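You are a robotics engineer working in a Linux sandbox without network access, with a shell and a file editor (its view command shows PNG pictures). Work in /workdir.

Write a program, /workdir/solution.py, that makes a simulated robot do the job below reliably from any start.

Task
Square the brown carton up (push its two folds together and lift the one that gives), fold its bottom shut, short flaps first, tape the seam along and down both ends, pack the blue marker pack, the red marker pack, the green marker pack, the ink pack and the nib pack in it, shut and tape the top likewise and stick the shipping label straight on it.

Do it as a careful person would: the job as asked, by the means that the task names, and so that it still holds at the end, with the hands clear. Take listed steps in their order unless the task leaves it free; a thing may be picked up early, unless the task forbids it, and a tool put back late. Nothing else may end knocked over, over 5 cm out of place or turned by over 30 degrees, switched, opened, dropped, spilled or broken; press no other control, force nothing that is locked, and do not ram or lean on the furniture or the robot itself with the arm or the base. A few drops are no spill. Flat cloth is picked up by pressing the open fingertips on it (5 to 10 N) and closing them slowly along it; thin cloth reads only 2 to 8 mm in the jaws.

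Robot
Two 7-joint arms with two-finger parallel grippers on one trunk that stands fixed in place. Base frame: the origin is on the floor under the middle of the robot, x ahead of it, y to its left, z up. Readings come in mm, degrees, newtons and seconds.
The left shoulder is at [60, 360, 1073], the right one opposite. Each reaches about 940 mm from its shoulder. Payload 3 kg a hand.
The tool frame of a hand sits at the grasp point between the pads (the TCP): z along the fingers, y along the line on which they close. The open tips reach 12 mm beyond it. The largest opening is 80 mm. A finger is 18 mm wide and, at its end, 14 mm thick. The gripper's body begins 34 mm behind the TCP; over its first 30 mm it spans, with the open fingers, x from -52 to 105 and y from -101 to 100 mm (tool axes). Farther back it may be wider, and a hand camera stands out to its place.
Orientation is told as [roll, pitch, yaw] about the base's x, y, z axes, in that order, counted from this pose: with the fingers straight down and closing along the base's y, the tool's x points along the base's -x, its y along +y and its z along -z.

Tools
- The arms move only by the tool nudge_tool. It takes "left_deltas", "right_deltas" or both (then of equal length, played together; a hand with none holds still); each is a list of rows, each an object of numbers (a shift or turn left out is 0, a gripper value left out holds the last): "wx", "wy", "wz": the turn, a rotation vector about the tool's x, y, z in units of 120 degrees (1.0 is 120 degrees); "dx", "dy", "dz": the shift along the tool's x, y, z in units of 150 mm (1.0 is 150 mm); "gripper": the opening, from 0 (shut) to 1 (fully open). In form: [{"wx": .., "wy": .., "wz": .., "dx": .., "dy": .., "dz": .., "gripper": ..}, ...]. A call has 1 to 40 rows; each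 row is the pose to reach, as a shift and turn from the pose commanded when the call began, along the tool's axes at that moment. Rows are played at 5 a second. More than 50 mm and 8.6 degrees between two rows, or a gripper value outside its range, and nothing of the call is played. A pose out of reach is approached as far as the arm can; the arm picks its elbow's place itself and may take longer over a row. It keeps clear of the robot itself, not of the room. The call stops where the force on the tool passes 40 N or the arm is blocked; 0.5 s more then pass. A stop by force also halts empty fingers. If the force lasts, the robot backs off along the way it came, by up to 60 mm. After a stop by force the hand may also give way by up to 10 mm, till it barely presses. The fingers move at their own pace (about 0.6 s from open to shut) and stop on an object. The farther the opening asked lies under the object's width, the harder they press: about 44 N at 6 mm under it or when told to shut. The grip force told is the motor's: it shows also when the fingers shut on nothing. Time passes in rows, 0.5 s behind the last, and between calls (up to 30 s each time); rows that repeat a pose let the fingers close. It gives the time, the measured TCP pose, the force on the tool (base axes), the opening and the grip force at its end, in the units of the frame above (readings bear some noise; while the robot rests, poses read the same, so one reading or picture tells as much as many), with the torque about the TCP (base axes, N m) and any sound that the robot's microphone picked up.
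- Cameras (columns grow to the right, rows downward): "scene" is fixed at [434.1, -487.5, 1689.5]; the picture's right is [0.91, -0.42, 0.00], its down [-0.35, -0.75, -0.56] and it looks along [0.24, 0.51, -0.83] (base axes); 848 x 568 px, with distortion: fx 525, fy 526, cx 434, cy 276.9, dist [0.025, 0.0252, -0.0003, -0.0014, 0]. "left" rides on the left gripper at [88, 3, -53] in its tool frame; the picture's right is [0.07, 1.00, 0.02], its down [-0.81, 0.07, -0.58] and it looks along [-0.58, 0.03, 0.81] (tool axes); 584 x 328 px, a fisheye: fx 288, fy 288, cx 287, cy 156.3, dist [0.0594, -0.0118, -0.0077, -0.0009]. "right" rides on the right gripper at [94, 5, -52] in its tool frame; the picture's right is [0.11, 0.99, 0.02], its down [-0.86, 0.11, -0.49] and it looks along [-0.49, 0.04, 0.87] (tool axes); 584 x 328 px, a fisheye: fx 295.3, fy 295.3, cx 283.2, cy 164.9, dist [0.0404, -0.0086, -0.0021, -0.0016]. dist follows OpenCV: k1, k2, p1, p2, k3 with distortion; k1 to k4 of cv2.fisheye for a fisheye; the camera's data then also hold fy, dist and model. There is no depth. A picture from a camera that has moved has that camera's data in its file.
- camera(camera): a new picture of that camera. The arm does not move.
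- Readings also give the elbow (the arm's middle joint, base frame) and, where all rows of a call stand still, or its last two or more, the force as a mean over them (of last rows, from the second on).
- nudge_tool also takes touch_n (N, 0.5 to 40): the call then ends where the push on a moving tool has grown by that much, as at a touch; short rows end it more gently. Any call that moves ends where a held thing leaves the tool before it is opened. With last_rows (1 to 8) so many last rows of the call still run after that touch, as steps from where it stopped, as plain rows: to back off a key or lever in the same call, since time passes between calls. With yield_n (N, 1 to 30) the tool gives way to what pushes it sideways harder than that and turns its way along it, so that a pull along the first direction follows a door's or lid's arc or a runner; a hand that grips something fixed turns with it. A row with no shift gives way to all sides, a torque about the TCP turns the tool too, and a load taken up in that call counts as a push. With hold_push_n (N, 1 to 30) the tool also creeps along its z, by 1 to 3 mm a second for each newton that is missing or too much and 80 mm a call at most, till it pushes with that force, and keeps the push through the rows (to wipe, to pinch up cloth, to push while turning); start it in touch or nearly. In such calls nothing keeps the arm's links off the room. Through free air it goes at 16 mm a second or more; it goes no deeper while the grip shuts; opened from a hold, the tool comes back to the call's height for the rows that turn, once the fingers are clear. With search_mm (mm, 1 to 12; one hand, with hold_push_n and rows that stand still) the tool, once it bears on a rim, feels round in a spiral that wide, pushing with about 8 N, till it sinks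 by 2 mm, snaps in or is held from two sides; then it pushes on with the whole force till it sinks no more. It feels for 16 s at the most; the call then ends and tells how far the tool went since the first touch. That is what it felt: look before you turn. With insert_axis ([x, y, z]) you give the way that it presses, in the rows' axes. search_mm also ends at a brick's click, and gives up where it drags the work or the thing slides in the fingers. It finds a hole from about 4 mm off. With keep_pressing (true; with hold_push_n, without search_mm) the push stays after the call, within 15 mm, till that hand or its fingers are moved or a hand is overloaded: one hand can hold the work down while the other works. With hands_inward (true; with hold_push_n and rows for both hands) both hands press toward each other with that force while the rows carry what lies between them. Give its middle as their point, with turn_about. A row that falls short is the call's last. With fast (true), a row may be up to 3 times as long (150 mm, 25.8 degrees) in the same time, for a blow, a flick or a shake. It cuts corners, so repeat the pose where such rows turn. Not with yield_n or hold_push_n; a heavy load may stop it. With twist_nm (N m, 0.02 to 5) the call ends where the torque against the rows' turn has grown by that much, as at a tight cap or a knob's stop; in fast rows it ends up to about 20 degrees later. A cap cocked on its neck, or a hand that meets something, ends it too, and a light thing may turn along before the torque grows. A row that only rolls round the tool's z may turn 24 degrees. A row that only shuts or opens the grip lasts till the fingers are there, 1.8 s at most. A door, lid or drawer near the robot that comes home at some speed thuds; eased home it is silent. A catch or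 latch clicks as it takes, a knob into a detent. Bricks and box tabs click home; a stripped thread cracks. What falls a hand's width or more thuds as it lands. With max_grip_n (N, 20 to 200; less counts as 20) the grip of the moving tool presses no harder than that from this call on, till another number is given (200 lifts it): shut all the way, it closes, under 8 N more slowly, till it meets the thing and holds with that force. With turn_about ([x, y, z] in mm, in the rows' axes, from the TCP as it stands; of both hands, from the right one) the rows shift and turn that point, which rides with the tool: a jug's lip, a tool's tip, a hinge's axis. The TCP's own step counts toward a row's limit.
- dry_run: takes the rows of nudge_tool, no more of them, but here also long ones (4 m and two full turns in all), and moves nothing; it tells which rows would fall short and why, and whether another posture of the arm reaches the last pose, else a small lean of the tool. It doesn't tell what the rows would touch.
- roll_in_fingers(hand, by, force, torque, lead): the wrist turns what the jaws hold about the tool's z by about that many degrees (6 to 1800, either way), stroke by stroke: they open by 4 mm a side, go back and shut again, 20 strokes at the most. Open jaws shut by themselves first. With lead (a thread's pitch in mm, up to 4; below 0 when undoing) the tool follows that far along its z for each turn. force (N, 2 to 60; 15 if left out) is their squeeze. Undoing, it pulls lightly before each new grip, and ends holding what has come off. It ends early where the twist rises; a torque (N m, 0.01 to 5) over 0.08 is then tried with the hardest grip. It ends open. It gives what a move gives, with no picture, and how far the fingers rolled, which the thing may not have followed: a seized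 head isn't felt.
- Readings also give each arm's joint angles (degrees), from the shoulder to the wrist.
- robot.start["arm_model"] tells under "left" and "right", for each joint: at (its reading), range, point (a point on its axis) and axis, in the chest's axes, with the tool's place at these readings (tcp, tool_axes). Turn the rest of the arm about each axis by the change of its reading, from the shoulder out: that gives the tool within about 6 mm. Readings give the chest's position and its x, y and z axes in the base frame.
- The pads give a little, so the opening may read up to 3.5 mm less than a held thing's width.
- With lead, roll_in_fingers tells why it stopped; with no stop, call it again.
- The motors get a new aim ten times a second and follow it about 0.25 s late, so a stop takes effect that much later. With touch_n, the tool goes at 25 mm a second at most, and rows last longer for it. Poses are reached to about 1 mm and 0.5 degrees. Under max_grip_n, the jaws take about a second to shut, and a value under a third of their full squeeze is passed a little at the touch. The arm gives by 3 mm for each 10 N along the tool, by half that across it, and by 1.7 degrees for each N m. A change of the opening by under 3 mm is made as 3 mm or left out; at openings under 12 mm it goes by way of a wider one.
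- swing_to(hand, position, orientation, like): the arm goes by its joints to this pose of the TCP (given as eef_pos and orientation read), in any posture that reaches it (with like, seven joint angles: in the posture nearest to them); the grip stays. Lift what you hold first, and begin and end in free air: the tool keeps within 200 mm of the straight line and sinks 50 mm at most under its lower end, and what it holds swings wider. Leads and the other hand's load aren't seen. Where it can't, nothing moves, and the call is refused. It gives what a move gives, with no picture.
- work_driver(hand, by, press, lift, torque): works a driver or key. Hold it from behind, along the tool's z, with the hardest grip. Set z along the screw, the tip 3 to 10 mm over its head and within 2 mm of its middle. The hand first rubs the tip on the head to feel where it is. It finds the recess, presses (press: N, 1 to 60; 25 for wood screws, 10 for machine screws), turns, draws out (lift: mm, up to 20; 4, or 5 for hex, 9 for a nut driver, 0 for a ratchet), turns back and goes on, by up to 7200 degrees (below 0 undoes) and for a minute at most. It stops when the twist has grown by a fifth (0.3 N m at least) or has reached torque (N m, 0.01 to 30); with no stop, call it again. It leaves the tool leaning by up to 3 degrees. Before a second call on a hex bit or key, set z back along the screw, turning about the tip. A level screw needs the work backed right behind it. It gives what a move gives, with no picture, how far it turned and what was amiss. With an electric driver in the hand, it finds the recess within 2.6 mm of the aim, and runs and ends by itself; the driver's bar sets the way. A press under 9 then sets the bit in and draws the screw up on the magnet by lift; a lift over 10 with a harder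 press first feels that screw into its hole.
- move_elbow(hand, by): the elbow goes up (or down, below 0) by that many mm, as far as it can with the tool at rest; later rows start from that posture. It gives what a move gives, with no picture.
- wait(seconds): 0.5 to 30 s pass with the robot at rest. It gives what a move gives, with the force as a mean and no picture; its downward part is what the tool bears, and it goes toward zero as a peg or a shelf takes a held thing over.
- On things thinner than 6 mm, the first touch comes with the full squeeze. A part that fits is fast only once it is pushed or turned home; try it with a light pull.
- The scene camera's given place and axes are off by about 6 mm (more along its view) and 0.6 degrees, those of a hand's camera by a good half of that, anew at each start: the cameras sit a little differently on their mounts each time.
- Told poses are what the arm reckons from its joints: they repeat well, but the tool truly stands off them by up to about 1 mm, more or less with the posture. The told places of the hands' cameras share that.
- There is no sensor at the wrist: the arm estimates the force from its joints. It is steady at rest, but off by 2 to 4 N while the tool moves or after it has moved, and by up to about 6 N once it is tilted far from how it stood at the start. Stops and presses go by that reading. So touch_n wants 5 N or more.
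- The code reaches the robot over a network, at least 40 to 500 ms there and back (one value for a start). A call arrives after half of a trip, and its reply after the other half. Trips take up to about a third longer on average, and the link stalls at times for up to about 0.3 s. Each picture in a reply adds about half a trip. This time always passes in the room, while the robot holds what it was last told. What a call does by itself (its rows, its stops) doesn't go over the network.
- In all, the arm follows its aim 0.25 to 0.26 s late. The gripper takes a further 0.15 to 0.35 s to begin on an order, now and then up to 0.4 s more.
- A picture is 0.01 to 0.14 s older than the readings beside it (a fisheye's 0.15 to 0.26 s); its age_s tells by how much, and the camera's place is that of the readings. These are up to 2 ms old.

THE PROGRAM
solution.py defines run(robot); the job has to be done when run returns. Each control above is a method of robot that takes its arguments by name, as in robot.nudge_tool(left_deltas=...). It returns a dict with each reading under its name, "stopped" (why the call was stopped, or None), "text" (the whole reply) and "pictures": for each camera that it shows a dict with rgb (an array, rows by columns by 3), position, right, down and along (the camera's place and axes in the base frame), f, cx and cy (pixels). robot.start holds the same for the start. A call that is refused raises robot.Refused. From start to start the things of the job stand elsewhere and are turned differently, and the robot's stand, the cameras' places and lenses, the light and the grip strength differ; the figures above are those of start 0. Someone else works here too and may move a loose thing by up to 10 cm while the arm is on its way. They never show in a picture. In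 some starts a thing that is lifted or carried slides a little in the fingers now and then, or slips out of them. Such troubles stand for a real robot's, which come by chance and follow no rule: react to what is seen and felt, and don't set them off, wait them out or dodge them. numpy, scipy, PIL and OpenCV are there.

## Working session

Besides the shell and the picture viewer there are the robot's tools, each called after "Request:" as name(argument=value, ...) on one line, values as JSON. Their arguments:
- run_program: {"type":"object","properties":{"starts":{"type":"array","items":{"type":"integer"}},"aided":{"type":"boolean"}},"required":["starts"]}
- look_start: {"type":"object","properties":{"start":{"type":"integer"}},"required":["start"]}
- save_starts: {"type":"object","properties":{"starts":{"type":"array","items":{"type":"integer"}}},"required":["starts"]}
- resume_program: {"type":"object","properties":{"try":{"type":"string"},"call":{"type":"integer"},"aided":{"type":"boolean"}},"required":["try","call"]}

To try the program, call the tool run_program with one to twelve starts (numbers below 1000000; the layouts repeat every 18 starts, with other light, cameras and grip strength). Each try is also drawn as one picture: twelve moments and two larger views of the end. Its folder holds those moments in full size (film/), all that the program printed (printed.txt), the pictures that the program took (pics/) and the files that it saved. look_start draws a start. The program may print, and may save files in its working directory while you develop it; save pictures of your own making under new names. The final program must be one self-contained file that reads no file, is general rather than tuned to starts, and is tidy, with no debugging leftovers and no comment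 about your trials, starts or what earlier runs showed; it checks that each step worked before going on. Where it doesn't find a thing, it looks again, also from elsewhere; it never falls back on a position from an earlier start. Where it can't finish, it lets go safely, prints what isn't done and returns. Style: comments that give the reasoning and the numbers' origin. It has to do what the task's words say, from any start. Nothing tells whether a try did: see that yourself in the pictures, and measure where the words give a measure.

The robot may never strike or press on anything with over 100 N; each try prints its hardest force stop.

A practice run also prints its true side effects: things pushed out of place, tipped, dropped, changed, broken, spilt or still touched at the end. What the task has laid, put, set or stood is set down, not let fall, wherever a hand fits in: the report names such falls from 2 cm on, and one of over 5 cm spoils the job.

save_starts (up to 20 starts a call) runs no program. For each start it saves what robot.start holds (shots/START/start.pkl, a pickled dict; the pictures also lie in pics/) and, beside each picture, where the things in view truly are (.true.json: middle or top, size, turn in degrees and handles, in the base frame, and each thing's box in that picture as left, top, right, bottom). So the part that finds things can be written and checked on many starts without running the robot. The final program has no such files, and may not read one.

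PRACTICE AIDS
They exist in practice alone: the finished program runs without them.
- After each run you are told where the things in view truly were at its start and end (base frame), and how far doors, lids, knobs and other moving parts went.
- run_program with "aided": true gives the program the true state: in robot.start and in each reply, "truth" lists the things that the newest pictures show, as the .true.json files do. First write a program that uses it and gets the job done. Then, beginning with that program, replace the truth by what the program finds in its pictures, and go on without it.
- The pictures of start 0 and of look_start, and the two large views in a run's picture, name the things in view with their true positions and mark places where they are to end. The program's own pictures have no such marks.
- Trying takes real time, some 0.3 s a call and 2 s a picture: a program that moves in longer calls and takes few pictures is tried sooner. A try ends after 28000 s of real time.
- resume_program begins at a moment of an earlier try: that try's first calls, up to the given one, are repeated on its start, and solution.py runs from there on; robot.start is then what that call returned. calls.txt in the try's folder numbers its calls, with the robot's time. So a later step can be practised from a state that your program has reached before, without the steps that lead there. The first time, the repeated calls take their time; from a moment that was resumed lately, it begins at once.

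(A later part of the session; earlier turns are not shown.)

```bash
cd /workdir/dev/src; sed -n 1,420p 50_job.py
```

```text
# ------------------------------------------------------------------------------------- the job

# The seam's headings. Across the table, each hand has one end of the carton to itself. For taping
# it points at the robot, as the right wrist can hold the gun upright only from the side.
ACROSS, ALONG = -90, -15
COVERED = (85, 85)  # the short flaps' angles once a long flap lies over their corners


class Job:
    def __init__(self, robot):
        self.arms = Arms(robot)
        self.eyes = Eyes(robot, self.arms)
        self.table = 740.0  # a usual table, good enough to aim the first pictures; then seen and felt
        self.edge = None
        self.scale = 1.0    # of the packs
        self.where = {}     # poses of the loose things on the table
        self.box = None     # the carton's pose
        self.hinge = None   # the height of its upper long flaps' hinges, once it stands
        self.gun_home = None  # where the gun lay when it was first taken
        self.gun_slip = 0.0  # how far it has slid down in the fingers
        self.tallest = 80   # the height of the tallest thing on the table
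        self.sidestep = 0   # the angle by which all viewpoints are moved round what they look at

    def steps(self):
        def shutting(side):
            return [(f'folding the short {side} flaps', self.fold_shorts), (f'folding the long {side} flaps', self.fold_longs),
                    (f'turning the {side} seam to the robot', self.turn_box), (f'taping the {side}', self.tape_seam)]

        return [('looking the table over', self.survey), ('squaring the carton up', self.square_up),
                ('standing the carton up', self.stand_up), *shutting('bottom'), ('tipping the carton', self.tumble),
                ('standing the carton on its bottom', self.stand_upright), ('folding the long top flaps out', self.fold_out),
                *((f'packing the {name}', lambda name=name: self.pack(name)) for name in PACKS), *shutting('top'),
                ('sliding the tape gun to where it lay', self.return_gun), ('laying the label on', self.lay_label),
                ('pressing the label down', self.press_label), ('taking the hands away', lambda: self.rest(*SIDE))]

    def work(self):
        steps = self.steps()
        while steps and any(self.attempt(*steps[0], sidestep) for sidestep in (0, 0, 15, -15, 0, 25)):
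            del steps[0]
        if steps:
            print('not done:', ', '.join(name for name, _ in steps))

    def attempt(self, name, step, sidestep=0):
        """A step begins with a look and raises a Setback where a check fails, so it can be tried again."""
        self.sidestep = sidestep
        try:
            step()
            return True
        except (Setback, self.arms.robot.Refused) as trouble:
            print(f'{name}: {trouble}')
        self.back_off()
        return False

    def back_off(self):
        """Each hand lowers what it holds until that stands on something, lets go and withdraws."""
        arms = self.arms

        def lower(hand):
            if arms.holds(hand):
                arms.move({hand: at(z=self.table - place(arms.aim[hand])[2]) @ arms.aim[hand]}, step=3, touch_n=7)

        busy = [hand for hand in SIDE if not np.allclose(arms.aim[hand], REST[hand])]
        for action, hand in itertools.product((lower, lambda hand: self.let_go(hand, arms.gap(hand) + 8), self.rest), busy):
            with contextlib.suppress(Setback, arms.robot.Refused):
                action(hand)

    # -- moving

    def travel(self, goals, hang=0, **options):
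        """Takes hands to their goals (pose, opening): up, across over everything, and down. There is
        room for a load that hangs this far below the fingers, and for the 50 mm that a swing may sink."""
        def raised(hand, pose):
            return drawn_in(hand, at(z=max(0, self.table + self.tallest + hang + 60 - hand_points(pose, 80)[:, 2].min())) @ pose)

        arms = self.arms
        low = [hand for hand in goals if not np.allclose(raised(hand, arms.aim[hand]), arms.aim[hand])]
        if low:
            arms.move({hand: raised(hand, arms.aim[hand]) for hand in low})
        # The hand whose goal is farther from the other hand goes first.
        for hand in sorted(goals, key=lambda hand: -norm(place(goals[hand][0] - arms.aim[OTHER[hand]]))):
            goal = goals[hand][0]
            start, end = arms.aim[hand], raised(hand, goal)
            before, after = np.array(arms.reply[hand + '_joint angles']), arms.posture(hand, goal)
            if not np.allclose(start, end) and not arms.swing(hand, end, after):
                # A straight way then, turning as the joints would: the shortest turn may run into a stop.
                turns = {share: arms.tool(hand, before + share * (after - before)) for share in (0.25, 0.5, 0.75)}
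                arms.move({hand: [raised(hand, at(*place(blend(start, end, share) - turn)) @ turn) for share, turn in turns.items()] + [end]})
        arms.move({hand: [(raised(hand, goal), gap), goal] for hand, (goal, gap) in goals.items()}, **options)

    def rest(self, *hands):
        self.travel({hand: (REST[hand], 80) for hand in hands})

    def pinch(self, hand, pose):
        self.arms.move({hand: pose}, step=10, settle=1)
        if not 0.8 < self.arms.grip(hand, 0) < 2 * CARD:
            self.let_go(hand)
            raise Setback('the fingers missed the flap')

    def let_go(self, hand, gap=30):
        self.arms.grip(hand, gap)
        self.arms.move({hand: self.arms.aim[hand] @ at(z=-50)}, step=15)

    # -- looking

    def look(self, aims):
        """aims: for each hand its attitude, the point that its camera is to look at, and from how far."""
        self.travel({hand: (self.eyes.viewpoint(hand, rz(self.sidestep) @ attitude, target, distance), 80)
                     for hand, (attitude, target, distance) in aims.items()}, settle=3)
        return [self.eyes.shoot(hand, self.table) for hand in aims]

    def watch(self, height, hands=SIDE):
        """Looks at the carton from high on the hand's own side. The hand's heading there is the middle
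        of its last joint's range, so every work pose is reached from it by the shortest turn."""
        target = place(self.box) + (0, 0, height)
        return self.look({hand: (rz(-60 * SIDE[hand]) @ ry(-height / 10) @ DOWN, target, 480) for hand in hands})

    def look_twice(self, hand, target, distance):
        return [self.look({hand: (rz(heading * SIDE[hand]) @ ry(10) @ DOWN, target, distance)})[0] for heading in (-90, -20)]

    def find(self, names, hand, distance, *other_looks):
        """Looks where these things were, and elsewhere for any that is missing. A thing that has
        moved gets a second look from near by."""
        self.rest(OTHER[hand])
        all_round = [lambda x=x, y=y: self.look_twice(hand, (x, y * SIDE[hand], self.table), 480) for x, y in ((680, 380), (850, 200), (620, 80))]
        for _ in range(3):
            before, missing = np.array([place(self.where[name]) for name in names]), set(names)
            for look in (lambda: self.look_twice(hand, before.mean(0) * (0.92, 1, 1), distance), *other_looks, *all_round):
                views = look() if missing else []
                for name in sorted(missing):
                    with contextlib.suppress(Setback):
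                        self.where[name] = self.locate(views, name)
                        missing.remove(name)
            if missing:
                raise Setback(f'the {min(missing)} is not to be found')
            if np.allclose(before, [place(self.where[name]) for name in names], atol=60):
                return

    def locate(self, views, name, around=None):
        """Finds a thing that lies on the table: anywhere on its side, or within 150 mm of a pose."""
        match, pose = self.best_match(views, *self.looks(name), around)
        if name == 'tape gun' and match < 0.8:
            match, pose = max(self.fallen_guns(views), key=lambda found: found[0])
        if match < 0.35:
            raise Setback(f'the {name} is not to be seen')
        return pose

    def fallen_guns(self, views):
        """The best match for each way the gun can rest. Its red handle tells its tape from the carton."""
        for rest in GUN_RESTS:
            parts = [HANDLE, ROLL, ROLLER] if rest[2, 2] > -0.5 else BESIDE_PLATE
            match, pose = self.best_match(views, 'red or brown', placed(rest, parts), *self.looks('tape gun')[2:])
            yield match * (showing(views, 'red', pose @ rest, HANDLE) > 0.3), pose @ rest

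    def best_match(self, views, colour, parts, floor, ys, yaws, around=None):
        xs = (430, 1130)
        if around is not None:
            xs, ys = ((c - 270, c + 270) for c in place(around)[:2])
        contrast, *guess = search(views, colour, parts, floor, xs, ys, yaws)
        (x, y, heading), match = fit(views, colour, lambda x, y, heading: placed(at(x, y, floor) @ rz(heading), parts),
                                     np.array(guess, float), np.array([5, 5, 3]))
        if colour == 'white' and contrast < 1.35:  # the corner of a larger white thing gives 1.1
            match = 0
        return match, at(x, y, floor) @ rz(heading)

    def confirm(self, name, *hands):
        """A last look before the hand goes down, as someone may have moved the thing meanwhile."""
        views, (colour, parts, *_) = [self.eyes.shoot(hand, self.table) for hand in hands], self.looks(name)
        old = self.where.get(name, self.box)
        new, outline = self.locate(views, name, old), np.vstack(parts)
        if norm(place(new - old)) > 10 and showing(views, colour, new, outline) > showing(views, colour, old, outline) + 0.1:
            raise Setback(f'the {name} has been moved')

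    def looks(self, name):
        if name == 'flat carton':
            return 'brown', FLAT, self.table, (-450, 500), range(-45, 46, 5)
        if name == 'tape gun':
            return 'red', [HUB, HANDLE], self.table, (-750, 100), range(-180, 180, 5)
        if name == 'label':
            return 'white', [LABEL], self.table + 75, (-680, -150), range(-60, 61, 6)
        colour, size = PACKS[name]
        corners = brick(*size) * self.scale
        # The white pack's sides, in shade, are as grey as the table: only its top counts.
        return colour, [corners[1::2] if colour == 'white' else corners], self.table, (min(place(self.box)[1] - 90, 0), 700), range(0, 180, 10)

    def obstacles(self, *but):
        shapes = {'tape gun': GUN, 'label': [FEEDER, LABEL], **{name: [brick(*size) * self.scale] for name, (_, size) in PACKS.items()}}
        return [(pose, part) for name, pose in self.where.items() if name not in but for part in shapes[name]]

    def on_table(self, points):
        return apply(inv(self.edge), points)[:, 0].min()

    def survey(self):
        """Five pictures by each hand, turned well apart. They overlap on the printed packs, which
        serve to check both cameras. Each aim: heading, pitch, roll, y looked at, distance."""
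        rounds = [((0, 0, 0, 300, 430), (0, 0, 0, -300, 430)),
                  ((45, 0, 0, 300, 450), (-45, 0, 0, -380, 450)),
                  ((-90, 0, 0, 180, 450), (90, 30, 0, -350, 380)),
                  ((-90, 35, 0, 380, 350), (90, 0, 0, -50, 430)),
                  ((-20, 0, -25, 280, 420), (50, -10, 0, 200, 450))]
        views = []
        for aims in rounds:
            views += self.look({hand: (rz(heading) @ ry(pitch) @ rx(roll) @ DOWN, (750, y, self.table), distance)
                                for hand, (heading, pitch, roll, y, distance) in zip(SIDE, aims)})
        errors = mount_errors(views, self.table + 20)
        self.eyes.error = {hand: self.eyes.error[hand] @ errors[hand] for hand in SIDE}
        for view in views:
            view.pose = view.pose @ errors[view.hand]
        flat = self.locate(views, 'flat carton')
        (x, y, self.table, heading), _ = fit(views, 'brown', lambda x, y, z, heading: placed(at(x, y, z) @ rz(heading), FLAT),
                                             np.r_[place(flat), yaw(flat)], np.array([4, 4, 6, 1]))
        self.box = at(x, y, self.table) @ rz(heading)
        self.edge = near_edge(views, self.table)
        self.scale = np.median([self.measure(views, name) for name in PACKS if name != 'nib pack'])
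        self.where = {name: self.locate(views, name) for name in (*PACKS, 'tape gun', 'label')}

    def measure(self, views, name):
        """A pack's true size over its nominal one."""
        pose, (colour, size) = self.locate(views, name), PACKS[name]
        return fit(views, colour, lambda x, y, scale: [apply(pose @ at(x, y), brick(*size) * scale)],
                   np.array([0, 0, 1.0]), np.array([2, 2, 0.04]))[0][2]

    # -- squaring up

    def room_at_folds(self, flat):
        first, last = squaring_poses(2, -16), squaring_poses(133, 0)
        hands = np.vstack([hand_points(flat @ first['left'], 0), hand_points(flat @ first['right'], 80)])
        reach = min(spare_reach(hand, flat @ poses[hand]) for poses in (first, last) for hand in SIDE)
        twist = spare_twist('right', flat @ lying_pinch(77)) - 8  # the carton may turn by 8 degrees as it opens
        return min(clearance(hands, self.obstacles()), reach, twist, self.on_table(apply(flat, brick(110, 2 * FOLD, 0))))

    def make_room(self):
        """Slides the flat carton under the fingertips to where both hands fit beside its folds."""
        start, rim, obstacles = self.box, surface(np.vstack(FLAT)), self.obstacles()
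        tight = min(clearance(apply(start, rim), obstacles), 5)

        def merit(goal):
            way = min(clearance(apply(blend(start, goal, share), rim), obstacles) for share in (0.15, 0.4, 0.7, 1))
            return (min(self.room_at_folds(goal), 16) + 2 * min(way - tight, 0)
                    - 0.02 * norm(place(goal) - place(start)) - 0.03 * abs(yaw(goal) - yaw(start)))

        goal = max((at(x, y) @ start @ rz(turn) for x in range(-120, 41, 20) for y in range(-60, 61, 10) for turn in range(-28, 15, 7)), key=merit)
        tips = at(-30, 0, 12) @ DOWN
        hand = max(SIDE, key=lambda hand: spare_reach(hand, start @ tips))
        self.travel({OTHER[hand]: (REST[OTHER[hand]], 80), hand: (at(z=200) @ start @ tips, 80)}, settle=3)
        self.confirm('flat carton', hand)
        self.arms.move({hand: at(z=40) @ start @ tips})
        self.arms.move({hand: at(z=10) @ start @ tips}, step=8, settle=2)
        self.arms.press(hand, DOWNWARD, 4, 20)
        self.arms.move({hand: goal @ inv(start) @ self.arms.aim[hand]}, step=8, turn=2, settle=2)
        self.arms.move({hand: at(z=150) @ goal @ tips})
        self.box = goal

    def square_up(self):
        for attempt in range(4):
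            self.box = self.locate(self.watch(0), 'flat carton')
            if attempt == 3 or self.room_at_folds(self.box) > 10 - 3 * attempt:
                break
            self.make_room()
        arms = self.arms
        beside = {hand: self.box @ pose for hand, pose in squaring_poses(2, -16).items()}
        self.travel({hand: (at(z=170) @ beside[hand], 80) for hand in SIDE}, settle=3)
        self.confirm('flat carton', *SIDE)
        arms.move({hand: (at(z=30) @ beside[hand], 80 * (hand == 'right')) for hand in SIDE}, step=25)
        arms.move(beside, step=8, settle=2)
        # The folds are only 7 mm thick, so each hand feels for the table by itself.
        felt = {}
        for hand in SIDE:
            arms.press(hand, DOWNWARD, 3, 20)
            felt[hand] = hand_points(arms.pose(hand), arms.gap(hand))[:, 2].min()
            arms.move({hand: at(z=felt[hand] - self.table) @ beside[hand]})
        flat = {hand: at(z=felt[hand] - self.table) @ self.box for hand in SIDE}
        self.table = np.mean(list(felt.values()))

        def lift(stages, hands=SIDE):
            arms.move({hand: [flat[hand] @ squaring_poses(*stage)[hand] for stage in stages] for hand in hands}, step=5, turn=3, settle=2)

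        # 26 mm of overlap make about 23 N. The right fold then gives, and needs less the higher it gets.
        lift([(2, 26)])
        if min(norm(arms.lag(hand)) for hand in SIDE) < 4:
            raise Setback('the fingers missed the folds')
        lift([(4, 26, 1), (8, 23, 2), (14, 15, 3.5), (22, 10, 5), (32, 8, 5)])
        lift([(angle, 7, 5) for angle in range(40, 81, 10)] + [(88, 4, 11)])
        # The walls spring back by 56 degrees, so the right hand bends them on to just short of their stop.
        arms.move({'left': self.box @ at(0, 130, 170) @ inv(self.box) @ arms.aim['left']})
        lift([(angle, 0, np.interp(angle, (100, 120), (11, 7))) for angle in range(93, 134, 8)], ['right'])
        lift([(angle, -4, -6) for angle in range(125, 60, -10)], ['right'])
        arms.move({'right': at(0, -10, 120) @ arms.aim['right']})
        self.box = self.box @ at(0, -50, self.table - place(self.box)[2])
        self.tallest = 2 * HALF_W + CARD
        self.find_tube()

    def find_tube(self):
        """Measures where the lying carton is, and tells how steeply its walls stand."""
        shape = lambda x, y, heading, angle: [apply(slid(self.box, x, y, heading), lying_tube(angle))]
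        (x, y, heading, angle), match = fit(self.watch(70), 'brown', shape, np.array([0, 0, 0, 75.0]), np.array([15, 15, 5, 10]))
        if match < 0.75 or not 60 < angle < 110:
            raise Setback('the carton does not lie open')
        self.box = slid(self.box, x, y, heading)
        return angle

    # -- standing up

    def station(self, heading, needs, keep_free=()):
        """The carton's best place: on the table, clear of the things, and with each needed
        (hand, pose on the carton) within reach. The tightest of these margins counts the most."""
        rim, obstacles = surface(brick(2 * HALF_L, 2 * HALF_W, 20)), self.obstacles()
        hands = np.vstack([hand_points(pose, 30) for _, pose in needs])

        def merit(box):
            margins = [clearance(apply(box, rim), obstacles + list(keep_free)) - 10, self.on_table(apply(box, rim * (0.88, 1, 1))) + 5,
                       clearance(apply(box, hands), obstacles)]
            margins += [min(spare_reach(hand, box @ pose) / 2, 2 * spare_twist(hand, box @ pose)) for hand, pose in needs]
            return -sum(np.exp(-margin / 12) for margin in margins)

        return max((at(x, y, self.table) @ rz(heading) for x in range(590, 701, 10) for y in range(-140, 161, 10)), key=merit)

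    def folding_station(self):
        needs = [(hand, short_flap_stroke(self.hinge, -side)[-1]) for hand, side in SIDE.items()]
        needs += [('right', top_pinch(self.hinge, 0)), ('left', side_pinch(self.hinge, 1, 70, 50))]
        if self.hinge == HINGE_TOP:
            needs += [('left', packing_poses(name, self.scale)[2]) for name in PACKS]
        return self.station(ACROSS, needs)

    def stand_up(self):
        """The right hand takes the upper bottom flap and stands the carton on its open top."""
        angle = self.find_tube()
        self.hinge = HINGE_BOTTOM
        self.stand(self.box @ lying_pinch(angle), top_pinch(self.hinge, 0))
        self.box = self.box @ at(-HALF_W * cos(angle))

    def stand(self, flap, hold):
        """Takes the lying carton by the flap on top, lets it swing down and stands it across the table."""
        self.travel({'left': (REST['left'], 80), 'right': (flap @ at(z=-70), 50)})
        self.pinch('right', flap)
        goal = self.folding_station()
        # The hand rises as it turns down, so that the carton's lowest edge stays off the table.
        self.arms.move({'right': [at(z=rise) @ flap @ rx(-turn) for turn, rise in ((0, 15), (30, 120), (60, 170), (90, 170))]
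                        + [at(z=85) @ goal @ hold]}, step=20, turn=6, settle=2)
        self.arms.move({'right': goal @ hold}, step=10, settle=2)
        self.let_go('right')
        self.box, self.tallest, self.longs, self.shorts = goal, self.hinge + FLAP, (0, 0), (0, 0)

    # -- flaps

    def find_box(self):
        """Measures where the carton is, and how its long flaps stand."""
        shape = lambda x, y, heading, *longs: placed(slid(self.box, x, y, heading), standing_box(self.hinge, longs, self.shorts))
        for spread in (8, 20, 30):
            (x, y, heading, *longs), match = fit(self.watch(self.hinge), 'brown', shape, np.array([0.0, 0, 0, *self.longs]),
                                                 np.array([spread, spread, spread / 2, 8, 8]))
            self.box = slid(self.box, x, y, heading)
            if match > 0.4 and np.hypot(x, y) < 30:  # packs inside take up to half of the match
                self.longs = longs
                return
        raise Setback('the carton does not stand as it should')

    def fold_shorts(self):
        """Both short flaps at once: the two pushes cancel, where one alone would slide or shear the
        carton. Going in between the long flaps, the short ones draw it fully square."""
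        if self.hinge == HINGE_TOP:
            self.find_box()
        strokes = {hand: [self.box @ pose for pose in short_flap_stroke(self.hinge, -side)] for hand, side in SIDE.items()}
        self.travel({hand: (stroke[0], 0) for hand, stroke in strokes.items()})
        self.arms.move({hand: stroke[1] for hand, stroke in strokes.items()}, step=20)
        self.arms.move({hand: stroke[2:] for hand, stroke in strokes.items()}, step=7, turn=4, settle=2)
        lags = [norm(self.arms.lag(hand)) for hand in strokes]  # a free flap holds its hand off by 2 to 4 mm
        self.arms.move({hand: at(z=110) @ stroke[-1] for hand, stroke in strokes.items()}, step=20)
        if min(lags) < 1.2 or max(lags) > 7:
            self.find_box()
            raise Setback('a short flap was missed or has jammed')
        self.shorts = (55, 55)

    def hold_shorts_down(self):
        """A finger that misses its flap is wedged aside by the flap's tip, which tells where to try next."""
        shift = -8 if self.hinge == HINGE_BOTTOM else 0  # the empty tube gives way by that much
        for _ in range(3):
            self.arms.move({'right': [self.box @ at(shift) @ hold_shorts(self.hinge, *stage) for stage in HOLD_SHORTS]}, step=7, settle=2)
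            aside = self.arms.lag('right') @ self.box[:3, 0]
            if abs(aside) < 1.8:
                return
            self.arms.move({'right': self.box @ hold_shorts(self.hinge, up=70)}, step=15)
            shift -= 4 * np.sign(aside)
        raise Setback('the hand did not get on both short flaps')

    def fold_longs(self):
        """The short flaps have sprung half open and would block the long ones, so the open right
        hand holds both down until the first long flap covers them."""
        self.find_box()
        arms, box, hinge, (front, back) = self.arms, self.box, self.hinge, self.longs

        def roll(side, start, end):
            arms.move({'left': [box @ side_pinch(hinge, side, angle) for angle in np.linspace(start, end, 2 + int(abs(end - start) / 5))]}, settle=1)

        def crease(side):
            """The finger under the flap is in the way of the last 20 degrees, so the right hand takes over.
            A flap that has been bent outward springs back farther and is pressed right down."""
            last = 94 if hinge == HINGE_TOP else 87
            arms.move({'right': [at(z=55) @ box @ press_long(hinge, side, 60), box @ press_long(hinge, side, 56)]}, step=15)
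            self.let_go('left', 14)
            arms.move({'right': [box @ press_long(hinge, side, angle) for angle in (70, last)]}, step=5, settle=2)
            arms.move({'right': [box @ press_long(hinge, side, 55), at(z=70) @ box @ press_long(hinge, side, 45)]}, step=12)

        back = max(back, -45)  # the wrist rolls no farther out; the jaws draw a flap up that lies lower
        self.travel({'left': (box @ side_pinch(hinge, 1, back, 50), 36 - back / 2),
                     'right': (box @ hold_shorts(hinge, 25, 72, 120), 80)})
        if self.shorts != COVERED:
            self.pinch('left', box @ side_pinch(hinge, 1, back))
            self.hold_shorts_down()
            roll(1, back, 60)
            arms.move({'right': box @ hold_shorts(hinge, up=90)}, step=20)
            crease(1)
            self.longs, self.shorts = (front, 33), COVERED
        arms.move({'left': (box @ side_pinch(hinge, -1, front, 50), 36)})
        self.pinch('left', box @ side_pinch(hinge, -1, front))
        roll(-1, front, 60)
        crease(-1)
        arms.move({'left': box @ side_pinch(hinge, -1, 20, 70)})  # off the last joint's stop
        self.longs = (33, 33)
```

```bash
cd /workdir/dev/src; sed -n 421,842p 50_job.py
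```

```text
        self.find_box()
        if min(self.longs) < 15:
            raise Setback('a long flap has sprung right open')

    def turn_box(self):
        """The right hand takes the back flap and slides the carton round for taping."""
        self.find_box()
        hold = top_pinch(self.hinge, min(self.longs[1], 36))  # leaning more, the palm would meet the front wall
        needs = [('right', roller(HALF_L + 40, self.hinge - 55, 0)), ('right', roller(-HALF_L - 40, self.hinge - 40, -50)),
                 ('left', hold_top(self.hinge))]
        goal = self.station(ALONG, needs, [(self.gun_place(self.obstacles('tape gun'), gun_rise), GUN_ROOM), (self.where['tape gun'], GUN_ROOM)])
        self.travel({'left': (REST['left'], 80), 'right': (self.box @ hold @ at(z=-55), 36)})
        self.pinch('right', self.box @ hold)
        self.arms.move({'right': [at(z=2) @ blend(self.box, goal, share) @ hold for share in np.linspace(0, 1, 16)] + [goal @ hold]}, step=10, settle=1)
        self.let_go('right')
        self.box = goal

    # -- taping

    def gun_place(self, obstacles, way, enough=6):
        """Where the gun lies, if the hand has room to take it up that way there; else the nearest such place."""
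        start, body = self.where['tape gun'], np.vstack([surface(part) for part in GUN])

        def room(gun):
            poses = way(gun)
            swept = [apply(pose @ inv(poses[0]) @ gun, body) for pose in poses[::3]] + [hand_points(pose, 56) for pose in poses[::2]]
            between = [apply(blend(start, gun, share), body) for share in (0.3, 0.6)]
            return min(clearance(np.vstack(swept), obstacles), clearance(np.vstack(between), obstacles) + 5,
                       self.on_table(apply(gun, GUN[0])) - 60, *(spare_reach('right', poses[end]) - 5 for end in (0, -1)))

        if room(start) > enough:
            return start
        return max((slid(start, x, y, turn) for x in range(-280, 61, 20) for y in range(-120, 121, 15) for turn in (-20, -10, 0, 10, 20)),
                   key=lambda gun: min(room(gun), 16) - 0.02 * norm(place(gun - start)) - 0.03 * abs(yaw(inv(start) @ gun)))

    def around_gun(self):
        return self.obstacles('tape gun') + [(self.box, brick(2 * HALF_L, 2 * HALF_W + 10, self.tallest))]

    def grip_gun(self, grip):
        opening = 80 if on_edge(self.where['tape gun']) else 56
        self.travel({'right': (drawn_in('right', at(z=80) @ grip), opening)})  # from the feeder's height on, slowly
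        self.arms.move({'right': grip}, step=10, settle=1)
        if not 16 < self.arms.grip('right', 0) < opening - 16:
            self.let_go('right', opening)
            raise Setback('the fingers missed the tape gun')
        if self.gun_home is None:
            self.gun_home = self.where['tape gun']

    def slide_gun(self, goal):
        """By the handle, or else by the nose, a wedge that points 21 degrees aside. Only the
        fingertips hold it, which keeps the palm higher than the label's feeder."""
        start, obstacles = self.where['tape gun'], self.around_gun()
        heading = wrap(yaw(start) - 45, 180) + 45 - yaw(start)  # of two ways round, the better for the last joint
        holds = [[gun_hold(gun @ spot, (0, 0, 29), 0 if on_edge(gun) else 18, heading) for gun in (start, goal)]
                 for spot in (at(-68, -17), at(-130, -17), at(144, -51) @ rz(-21))]
        grip, end = max(holds, key=lambda hold: min(min(spare_reach('right', pose), clearance(hand_points(pose, 56), obstacles), 2) for pose in hold))
        self.grip_gun(grip)
        self.arms.move({'right': end}, step=8, turn=3, settle=1)
        self.let_go('right', self.arms.gap('right') + 30)
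        self.where['tape gun'] = goal

    def find_gun(self):
        self.find(['tape gun'], 'right', 400)
        return self.where['tape gun']

    def clear_gun(self, way):
        """Gets the gun to where it can be taken up."""
        for enough in (6, 3, 0, 0):
            goal = self.gun_place(self.around_gun(), way, enough)
            if goal is self.where['tape gun']:
                return goal
            self.slide_gun(goal)
            self.find_gun()
        raise Setback('there is no room to take the tape gun up')

    def turn_gun(self):
        """Hangs a fallen gun from the fingers and lays it down nose outward. An overturned one hangs
        nose inward and is swung through under the hand."""
        gun = self.clear_gun(hanging_way)
        goal, overturned = self.gun_home @ at(-80), gun[2, 2] < 0
        turn = wrap(yaw(goal) + 180 * overturned - yaw(gun) + 20) - 20
        heading = 180 * (turn > 100)  # keeps the last joint within its range
        up, down = hanging_way(gun, heading), hanging_way(goal, heading + 180 * overturned)[::-1]
        self.grip_gun(up[0])
        self.arms.move({'right': up}, step=15)
        shift = place(down[0] - up[-1])[:2]
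        self.carry_gun(*(at(z=110) @ slid(up[-1], *shift * share, turn * share) for share in np.linspace(0, 1, 5)))
        leans = np.array((55, 55, 50, 40, 30, 20, 10, 0)) * overturned
        down = [at(*place(pose)) @ rz(yaw(goal)) @ ry(-lean) @ rz(-yaw(goal)) @ at(*-place(pose)) @ pose for pose, lean in zip(down, leans)]
        self.carry_gun(at(z=30) @ down[0])
        self.arms.move({'right': down + [self.gun_home @ inv(goal) @ down[-1]]}, step=12, settle=1)
        self.let_go('right', 56)

    def tip_gun(self):
        """A gun that has landed on edge is taken by its roll, where it balances, and set down leaning
        past its tipping point (22 degrees), so that it lies down on its proper side."""
        grip = gun_hold(self.clear_gun(lambda gun: [gun_hold(gun, AXLE, 34)]), AXLE, 34)
        leaning = self.gun_home @ at(40, 52) @ rx(30) @ at(0, 29, place(grip)[2] - self.table) @ DOWN
        self.grip_gun(grip)
        self.travel({'right': (at(z=60) @ leaning, None)}, hang=90)
        self.arms.move({'right': leaning}, step=6, settle=1)
        self.let_go('right', 80)

    def fetch_gun(self):
        """Finds the gun, and sees to it that it lies on its proper side with the handle toward the robot."""
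        for _ in range(4):
            gun = self.find_gun()
            if self.gun_home is None or gun[2, 2] > 0.5 and abs(yaw(gun)) < 65:
                return
            if on_edge(gun):
                self.tip_gun()
            else:
                self.turn_gun()
            self.where['tape gun'] = self.gun_home
        raise Setback('the tape gun does not lie as it should')

    def take_gun(self):
        self.find_box()
        self.fetch_gun()
        gun = self.clear_gun(gun_rise)
        self.grip_gun(gun @ GUN_GRIP)
        self.gun_slip = 0.0
        self.arms.move({'right': gun_rise(gun)}, step=30, settle=1)

    def carry_gun(self, *stops):
        """Through free air. Half way through a turn the wrist is farther out than at either end."""
        legs = itertools.pairwise((self.arms.aim['right'], *stops))
        self.arms.move({'right': [drawn_in('right', blend(*leg, share)) for leg in legs for share in (0.25, 0.5, 0.75, 1)]}, step=30, turn=7)

    def roll(self, *stops, step=4, twist=0):
        """Each stop: the roller's place along the seam, its height, and the gun's lean."""
        self.arms.move({'right': [self.box @ roller(*stop) @ at(self.gun_slip) @ rz(twist) for stop in stops]}, step=step, turn=4, settle=2)

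    def tape_end(self, end, depths, lean):
        """Rolls over an end wall with about 4 N. Tape comes off with a rip every 20 mm; where none is
        heard, the wrist turns on. That prises weak jaws open a little, and then they pass on more force."""
        arms, twist, heights = self.arms, 0, self.hinge - np.array(depths)
        self.roll((end * (ROLLER_AT_END + 5), heights[0], lean), step=12)
        lever, free, rips = place(roller(0, 0, lean))[2] / 1000, arms.torque('right'), arms.heard.count('rip')
        for due, height in enumerate(heights, rips + 1):
            stop = end * (ROLLER_AT_END - 42 * lever), height, lean
            self.roll(stop, twist=twist)
            while arms.heard.count('rip') < due and abs(twist) < 15 and abs((arms.torque('right') - free) @ self.box[:3, 1]) < 6 * lever:
                twist += end
                self.roll(stop, twist=twist)
        return twist

    def tape(self):
        """Up the far end, along the seam and down the near end. The roller would catch on the carton's
        edges, so it rounds them in the air."""
        arms, box, hinge = self.arms, self.box, self.hinge
        wall, top = ROLLER_AT_END, hinge + CARD / 2 + 12
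        self.carry_gun(box @ GUN_ASIDE)
        self.roll((wall + 16, 130, 0), step=30)
        # The left hand shuts the long flaps and holds the carton until the tape does.
        tips = box @ at(0, FLAP * (sin(self.longs[0]) - sin(self.longs[1])) / 2)
        self.travel({'left': (tips @ straddle(hinge, 95), 80)})
        arms.move({'left': tips @ straddle(hinge, 62)}, step=12)
        arms.move({'left': [(box @ straddle(hinge, up), gap) for up, gap in ((58, 50), (43, 34), (28, 30), (13, 30))]}, step=5, settle=2)
        if arms.lag('left')[2] > 12:
            raise Setback('the long flaps did not shut')
        arms.press('left', DOWNWARD, 6, 12)
        self.tape_end(1, (40, 22, 5), -8)
        self.roll((wall, hinge - 2, -8), (wall + 2, top + 4, -8), (wall - 10, top + 14, -4), (100, top + 14, 0))
        arms.press('right', DOWNWARD, 3.7, 25)
        self.gun_slip = place(arms.pose('right') - box @ roller(100, top, 0))[2]
        self.roll((20, top - 3.7, -5))
        arms.move({'left': [(box @ straddle(hinge, 80), 80), (box @ at(-60, 140) @ straddle(hinge, 100), 0),
                            box @ at(-80, 240, 100) @ hold_top(hinge)]}, step=20)
        self.roll((-102, top - 3.7, -15))
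        self.roll((-106, top + 5, -15), (-wall, top + 5, -40), (-wall - 5, top - 3, -50), step=12)
        arms.move({'left': [box @ at(0, 100, 80) @ hold_top(hinge), box @ at(z=5) @ hold_top(hinge)]})
        arms.press('left', DOWNWARD, 8, 25)
        snaps = arms.heard.count('snap')
        twist = self.tape_end(-1, (5, 22, 40), -50)
        for lean in (-47, -44, -41, -38, -35):  # this brings the blade to the wall
            self.roll((5 - wall, hinge - 40, lean), twist=twist)
            if cut := arms.heard.count('snap') > snaps:
                break
        self.roll((-40 - wall, hinge - 40, lean), step=8)
        self.roll((-30 - wall, hinge - 10, -15), step=15)
        if not cut:
            raise Setback('the tape was not cut')

    def put_gun(self):
        """From wherever the taping ended: up off the carton, aside, and down as it was taken up."""
        now, way = self.arms.aim['right'], [pose @ at(self.gun_slip) for pose in gun_rise(self.where['tape gun'])[::-1]]
        along = place(inv(self.box) @ now)[0]
        clear = at(*self.box[:3, 0] * np.clip(along, -15, 15)) @ now
        with contextlib.suppress(Setback):  # the taping may have ended at a joint's stop
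            self.carry_gun(clear)
        self.rest('left')
        clear = at(z=max(0, self.table + self.hinge + 240 - place(now)[2])) @ clear
        self.carry_gun(clear, at(*-200 * self.box[:3, 1]) @ clear, self.box @ GUN_ASIDE, way[0])
        self.arms.move({'right': way}, step=15, settle=2)
        self.arms.grip('right', 56)
        self.arms.move({'right': at(z=100) @ way[-1]})

    def return_gun(self):
        """It has to end within 50 mm and 30 degrees of where it lay; the limits here leave a margin."""
        for limit in (20, 30, 40):
            self.fetch_gun()
            off = inv(self.gun_home) @ self.where['tape gun']
            if norm(place(off)) < limit and abs(yaw(off)) < limit / 2:
                return
            self.slide_gun(self.gun_home)
        raise Setback('the tape gun is not back in its place')

    def tape_seam(self):
        try:
            self.take_gun()
            self.tape()
        finally:
            if self.arms.holds('right'):
                self.put_gun()
        self.longs, self.shorts = (90, 90), (90, 90)
        self.find_box()
        lid = self.box @ at(z=self.hinge + CARD / 2)
        self.travel({hand: (drawn_in(hand, lid @ pose), 80) for hand, pose in TAPE_VIEWS.items()}, settle=3)
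        if bare_places([self.eyes.shoot(hand, self.table) for hand in SIDE], lid):
            raise Setback('the tape has a gap')

    # -- turning over

    def tumble(self):
        """Both hands clasp the carton and lay it on its far end, its open top toward the robot."""
        def both(box, gap):
            return {hand: box @ clasp(side, gap) for hand, side in SIDE.items()}

        def turning(tilt, height):
            middle = blend(self.box @ at(-65), at(*place(self.box)) @ at(20), tilt / 90)
            return middle @ at(z=height) @ ry(tilt) @ at(65, 0, -150)

        self.travel({hand: (pose, 36) for hand, pose in both(self.box, 25).items()})
        self.arms.move(both(self.box, -6), step=5, settle=2)  # 6 mm of overlap make about 12 N
        ways = [both(turning(tilt, height), -6) for tilt, height in [(0, 230)] + [(t, 250) for t in range(15, 76, 15)] + [(90, 210)]]
        self.arms.move({hand: [way[hand] for way in ways] for hand in SIDE}, step=15, turn=6)
        lying = turning(90, HALF_L + CARD / 2 + 65)
        self.arms.move(both(lying, -6), step=5, settle=2)
        self.arms.move(both(lying, 25), step=6)
        self.box, self.hinge, self.longs, self.shorts = lying @ at(z=HINGE_BOTTOM + CARD / 2) @ ry(180), HINGE_TOP, (0, 0), (0, 0)

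    def stand_upright(self):
        self.find_box()
        self.stand(self.box @ END_PINCH, END_PINCH)

    # -- packing

    def fold_out(self):
        """The palm is wider than the carton. With the long flaps bent out, it gets 74 mm deeper."""
        self.find_box()
        far = max(SIDE, key=lambda hand: spare_reach(hand, self.box @ fold_out_stroke(hand, 1, 60)))
        sides = {hand: 1 if hand == far else -1 for hand in SIDE}

        def strokes(angles):
            return {hand: [self.box @ fold_out_stroke(hand, side, angle) for angle in angles] for hand, side in sides.items()}

        above = {hand: at(z=45) @ way[0] for hand, way in strokes([-6]).items()}
        self.travel({OTHER[far]: (at(-130) @ above[OTHER[far]], 0)})  # there is no room to turn side by side
        self.travel({far: (above[far], 0)})
        self.arms.move(above)
        self.arms.move(strokes([-6, *range(10, 111, 20)]), step=7, settle=2)
        self.arms.move(strokes([85, 60, 42]), step=10)
        self.longs = (-54, -54)
        self.find_box()
        if max(self.longs) > -30:
            raise Setback('a long flap is still upright')

    def size(self, name):
        return np.array(PACKS[name][1]) * self.scale

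    def hindrances(self, *but):
        """What a hand at the packs has to keep off: the other things and the open carton."""
        return self.obstacles(*but) + [(self.box, brick(2 * HALF_L + 10, 2 * HALF_W, self.tallest)),
                                       (self.box, brick(2 * HALF_L, 2 * (HALF_W + FLAP), 145))]

    def best_grip(self, name, shifting=False, without=None):
        """The hold with the most room, as (room in mm, pose, opening). Room is the least of: the play
        of the open jaws, the distance from other things, and what is left of reach and wrist turn."""
        pack, options = self.where[name], []
        hindrances = self.hindrances(name, without) + [(at(z=-52) @ pack, brick(999, 999, 50))]  # the last is the table
        outward = bearing(place(pack) - SHOULDER['left'])
        for end in (pack, pack @ rz(180)):
            wrist = 160 - abs(wrap(yaw(end) - outward - ELBOW_UP[6]))
            grips = shifting_grips(self.size(name), outward + 180 - yaw(end)) if shifting else packing_poses(name, self.scale)[:1]
            for grip, play in itertools.product(grips, (6, 4, 3, 2, 1)):
                roll = np.arcsin(abs(grip[2, 1]))  # rolled jaws see the pack wider
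                pose, gap = end @ grip, (self.size(name)[1] + 24 * np.sin(roll)) / np.cos(roll) + 2 * play
                points = np.vstack([hand_points(pose, gap), wrist_points('left', pose)])
                room = min(play, clearance(points, hindrances), spare_reach('left', pose) - 4, wrist)
                options.append((room + wrist / 400, pose, gap))
        return max(options, key=lambda option: option[0])

    def find_packs(self):
        """Looks where they were; if one is missing, into the carton and then all round."""
        self.find([name for name in PACKS if name in self.where], 'left', 360, self.look_in)

    def look_in(self):
        return self.look({'left': (rz(-75) @ ry(22) @ DOWN, place(self.box), 400)})

    def in_box(self, pose):
        return all(abs(place(inv(self.box) @ pose)[:2]) < (HALF_L - 20, HALF_W - 10))

    def pick(self, name, shifting=False):
        _, grip, gap = self.best_grip(name, shifting)
        self.travel({'left': (grip @ at(z=-110), 80)}, settle=3)
        self.confirm(name, 'left')
        self.arms.move({'left': (grip @ at(z=-35), gap)}, step=20, settle=1)
        self.arms.move({'left': grip}, step=5, touch_n=10)
        if abs(self.arms.grip('left', 0, max_grip_n=20) - self.size(name)[1]) > 8 + 10 * shifting:
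            raise Setback(f'the fingers missed the {name}')
        self.arms.move({'left': at(z=60) @ grip}, step=12)
        return grip

    def shift_pack(self, name, keep_free):
        """Sets a pack down at the nearest place where the hand can take it as packing needs."""
        start, rim = self.where[name], surface(brick(*self.size(name)))
        hindrances = self.hindrances(name) + keep_free
        grip = packing_poses(name, self.scale)[0]
        grip = max((start @ grip, start @ rz(180) @ grip), key=lambda pose: pose[1, 0])

        def merit(shift):
            points = apply(shift @ start, rim)
            room = min(clearance(points, hindrances) - 14, self.on_table(points) - 10, spare_reach('left', shift @ grip) - 15,
                       clearance(hand_points(shift @ grip, 70), hindrances))
            return min(room, 12) - 0.01 * norm(place(shift))

        shift = max((at(x, y) for x in range(-360, 121, 20) for y in range(-160, 161, 20) if place(start)[1] + y < 520), key=merit)
        grip = self.pick(name, shifting=True)
        self.arms.move({'left': at(z=60) @ shift @ grip}, step=20)
        self.arms.move({'left': shift @ grip}, step=10, settle=1)
        self.arms.grip('left', self.arms.gap('left') + 12)
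        self.where[name] = shift @ start

    def free_pack(self, name):
        """Shifts a pack that cannot be taken as it lies, or else the neighbour that keeps the hand from it."""
        def room(pack, without=None):
            return self.best_grip(pack, True, without)[0]

        gains = {other: min(room(other), room(name, other), 3.5) - 1 for other in PACKS if other in self.where and other != name}
        if gains and max(gains.values()) > room(name):
            self.shift_pack(max(gains, key=gains.get), [(self.where[name], brick(*self.size(name) + (0, 160, 0)))])
        else:
            self.shift_pack(name, [])

    def stow(self, name):
        for attempt in range(4):
            self.find_packs()
            if self.in_box(self.where[name]):
                return
            if attempt == 3 or self.best_grip(name)[0] > 2.5:
                break
            self.free_pack(name)
        self.pick(name)
        entry, berth = (self.box @ pose for pose in packing_poses(name, self.scale)[1:])
        self.travel({'left': (at(z=80) @ entry, None)}, hang=40)
        self.arms.move({'left': [entry, at(z=30) @ berth]}, step=10)
        self.arms.move({'left': at(z=12) @ berth}, step=4)
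        self.arms.move({'left': berth}, step=4, settle=1)
        self.arms.grip('left', self.size(name)[1] + 4, max_grip_n=200)
        self.arms.move({'left': at(z=40) @ berth}, step=6)

    def pack(self, name):
        self.find_box()
        self.stow(name)
        if not self.in_box(self.locate(self.look_in(), name, self.box)):
            raise Setback(f'the {name} is not in the carton')
        del self.where[name]

    # -- labelling

    def label_place(self):
        """Along the middle of one long flap, as the leaflet shows it."""
        return self.box @ at(0, -34, self.hinge)

    def take_label(self):
        label = self.where['label'] = self.locate(self.look_twice('right', place(self.where['label']), 320), 'label')
        self.travel({'left': (REST['left'], 80), 'right': (label @ at(-35, 0, -14) @ LABEL_PINCH, 26)})
        # The lower finger first lifts the label's edge, which would dig into the shutting pad.
        self.arms.move({'right': [label @ at(z=-14) @ LABEL_PINCH, label @ LABEL_PINCH]}, step=4, settle=1)
        self.arms.grip('right', 0)
        self.arms.move({'right': label @ at(z=100) @ LABEL_PINCH}, step=6, settle=2)
        if not self.arms.holds('right'):
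            raise Setback('the label stayed on its feeder')

    def lay_label(self):
        """The hanging end lands first; the hand draws back as it comes down, so that the label lies
        stretched. Two thirds of it are down before the fingers let go."""
        self.find_box()
        self.take_label()
        arms, goal = self.arms, self.label_place()
        self.travel({'right': (goal @ at(18, 0, 85) @ LABEL_PINCH, None)}, hang=40)
        # The hand steepens as it comes down, or the palm would meet the carton's edge.
        way = [goal @ at(ahead, 0, up) @ LABEL_PINCH @ rx(-steeper) for ahead, up, steeper in ((15, 68, 0), (10, 48, 3), (5, 28, 7), (2, 5, 12))]
        arms.move({'right': way}, step=4, settle=1)
        arms.press('right', DOWNWARD, 2.5, 20)
        arms.grip('right', 6)
        # A pad that is drawn along the label may catch its edge. So the hand turns upright, and opens.
        arms.move({'right': [(goal @ at(along, 0, up) @ ry(-lean) @ rz(90) @ DOWN, gap) for along, up, lean, gap in
                             ((-37, 21, 25, 10), (-29, 19, 0, 16), (-36, 19, 0, 80))]}, step=3, turn=5, settle=4)

    def find_label(self):
        goal = self.label_place()
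        (x, y, heading), match = fit(self.watch(self.hinge), 'white', lambda x, y, heading: [apply(goal @ at(x, y) @ rz(heading), LABEL)],
                                     np.zeros(3), np.array([8, 8, 4]))
        if match < 0.35:
            raise Setback('the label is not on the carton')
        return goal @ at(x, y) @ rz(heading)

    def press_label(self):
        arms, label = self.arms, self.find_label()
        self.travel({'right': (label @ at(38, 0, 25) @ DOWN, 30)})
        for along in (38, 0, -38):
            arms.move({'right': [label @ at(along, 0, 25) @ DOWN, label @ at(along, 0, 10) @ DOWN]}, step=5, settle=2)
            arms.press('right', DOWNWARD, 5, 20)
            arms.move({'right': label @ at(along, 0, 25) @ DOWN})
        if abs(yaw(inv(self.box) @ self.find_label())) > 5:
            print('the label is not straight')


def run(robot):
    Job(robot).work()
```

```bash
cd /workdir/dev; cp -r src src_before_tidy; awk 'length>120 {print FILENAME":"FNR": "length}' src/*.py | tr '\n' ' '; echo; cat ed.py; cat smoke.py | head -60; cat f.sh
```

```text
src/15_models.py:14: 123 src/15_models.py:17: 149 src/15_models.py:53: 128 src/20_arms.py:76: 123 src/20_arms.py:82: 132 src/30_vision.py:75: 123 src/30_vision.py:156: 122 src/30_vision.py:163: 121 src/30_vision.py:170: 125 src/30_vision.py:209: 132 src/40_poses.py:56: 126 src/40_poses.py:158: 123 src/40_poses.py:162: 123 src/50_job.py:28: 127 src/50_job.py:33: 125 src/50_job.py:65: 124 src/50_job.py:75: 129 src/50_job.py:89: 142 src/50_job.py:120: 125 src/50_job.py:126: 146 src/50_job.py:129: 123 src/50_job.py:172: 125 src/50_job.py:185: 143 src/50_job.py:188: 136 src/50_job.py:211: 126 src/50_job.py:231: 121 src/50_job.py:243: 147 src/50_job.py:277: 138 src/50_job.py:297: 129 src/50_job.py:312: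 135 src/50_job.py:314: 122 src/50_job.py:317: 126 src/50_job.py:339: 125 src/50_job.py:349: 129 src/50_job.py:351: 124 src/50_job.py:364: 123 src/50_job.py:379: 138 src/50_job.py:394: 149 src/50_job.py:400: 124 src/50_job.py:403: 124 src/50_job.py:429: 123 src/50_job.py:431: 145 src/50_job.py:434: 152 src/50_job.py:446: 133 src/50_job.py:449: 122 src/50_job.py:453: 138 src/50_job.py:454: 124 src/50_job.py:476: 150 src/50_job.py:509: 140 src/50_job.py:548: 141 src/50_job.py:552: 140 src/50_job.py:563: 137 src/50_job.py:579: 137 src/50_job.py:656: 133 src/50_job.py:661: 130 src/50_job.py:676: 126 src/50_job.py:705: 130 src/50_job.py:744: 126 src/50_job.py:748: 131 src/50_job.py:760: 129 src/50_job.py:814: 145 src/50_job.py:824: 138 
def sub(f, a, b):
    import glob
    f = glob.glob(f'/workdir/dev/src/{f}*')[0] if isinstance(f, int) else '/workdir/dev/' + f
    s = open(f).read(); assert s.count(a) == 1, (f, a, s.count(a)); open(f, 'w').write(s.replace(a, b))
"""runs solution.py against a mock robot (perfect poses, stubbed vision) to catch coding errors"""
import sys, os, pickle, glob, numpy as np
os.makedirs('/tmp/smoke', exist_ok=True); os.chdir('/tmp/smoke'); sys.path.insert(0, '/workdir')
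import solution as S
from solution import at, rz, inv, place, turned, DOWN, Rotation
J = pickle.load(open('/workdir/runs/075_start93/state1.pkl', 'rb'))[1]['job']
class R:
    class Refused(Exception): pass
    start = pickle.load(open('/workdir/shots/3/start.pkl', 'rb'))
    def __init__(s): s.r = dict(s.start); s.r['text'] = 'heard: rip, snap'; s.r['stopped'] = None; s.p = {h: at(*s.start[h + '_eef_pos']) @ DOWN for h in S.SIDE}; s.n = 0
    def put(s, h, P):
        s.p[h] = P; s.r[h + '_eef_pos'] = list(place(P)); s.r[h + '_orientation'] = list(Rotation.from_matrix((P @ DOWN)[:3, :3]).as_euler('xyz', degrees=True))
    def nudge_tool(s, **k):
        f = sys._getframe(); names = []
        while f: names.append(f.f_code.co_name); w = f.f_locals['self'].size(f.f_locals['name'])[1] if names[-1] == 'pick' else locals().get('w', 0); f = f.f_back
        for h in S.SIDE:
            if h + '_deltas' in k:
                d = k[h + '_deltas'][-1]; s.put(h, s.p[h] @ at(d['dx'] * 150, d['dy'] * 150, d['dz'] * 150) @ turned([d[c] * 120 for c in ('wx', 'wy', 'wz')]))
                for d in k[h + '_deltas']:
                    if 'gripper' in d:
                        held = w or (3.2 if 'pinch' in names else 22 if 'grip_gun' in names else 0.3 * ('take_label' in names))
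                        s.r[h + '_finger_gap'] = max(80 * d['gripper'], held); s.r[h + '_grip_force'] = 40 * (d['gripper'] == 0)
        return dict(s.r)
    def swing_to(s, hand, position, orientation, like):
        P = at(*position); P[:3, :3] = Rotation.from_euler('xyz', orientation, degrees=True).as_matrix(); s.put(hand, P @ DOWN); s.r[hand + '_joint angles'] = like; return dict(s.r)
    def camera(s, camera): return dict(s.r)
S.fit = lambda v, c, shape, g, sp: (shape(*g), (g, 0.9))[1]; S.MATCH = 0
S.mount_errors = lambda *a: {h: at() for h in S.SIDE}; S.near_edge = lambda *a: J['edge']; S.bare_places = lambda *a: 0; S.showing = lambda *a: -1
def search(*a):
    n = sys._getframe(2).f_locals['name']; job = sys._getframe(1).f_locals['self']; f = sys._getframe(3)
    P = job.box if 'pack' in (f.f_code.co_name, f.f_back.f_code.co_name) else job.where.get(n, J['where'].get(n, job.box if job.box is not None else J['box']))
    return (2, *place(P)[:2], S.yaw(P))
S.search = search; S.Arms.press = lambda s, h, d, k, m: s.move({h: at(z=-10) @ s.aim[h]}); S.Job.meet_end = lambda s, e, *a: e * 115
S.Arms.lag = lambda s, h: S.np.array([0, 0, 5.])
S.run(R())
if os.path.exists('log.txt') and hasattr(S, 'Spy'): os.system("(grep -A12 FAILED log.txt; grep -E 'SETBACK|== end' log.txt) | cut -c1-200 | head -14")
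#!/bin/bash
# f.sh [run] [pattern]: failures of a multi-start run
r=${1:-$(ls /workdir/runs | sort -V | tail -1 | cut -d_ -f1)}
for d in /workdir/runs/${r}_*; do n=${d##*start}; echo "### $n (L$((n%18))) $(grep '^==' $d/log.txt | tail -1 | cut -c1-62)"; grep -E "FAILED|SETBACK|NOTE|not done|${2:-zzz}" $d/log.txt | grep -vE "hardest press|stops so far" | sed -E 's/; the commanded pose is now the measured one//; s/, approached as far as the arm can//; s/^(not done: [^,]*),.*/\1/' | head -${N:-7} | cut -c1-${W:-170}
done; true
```

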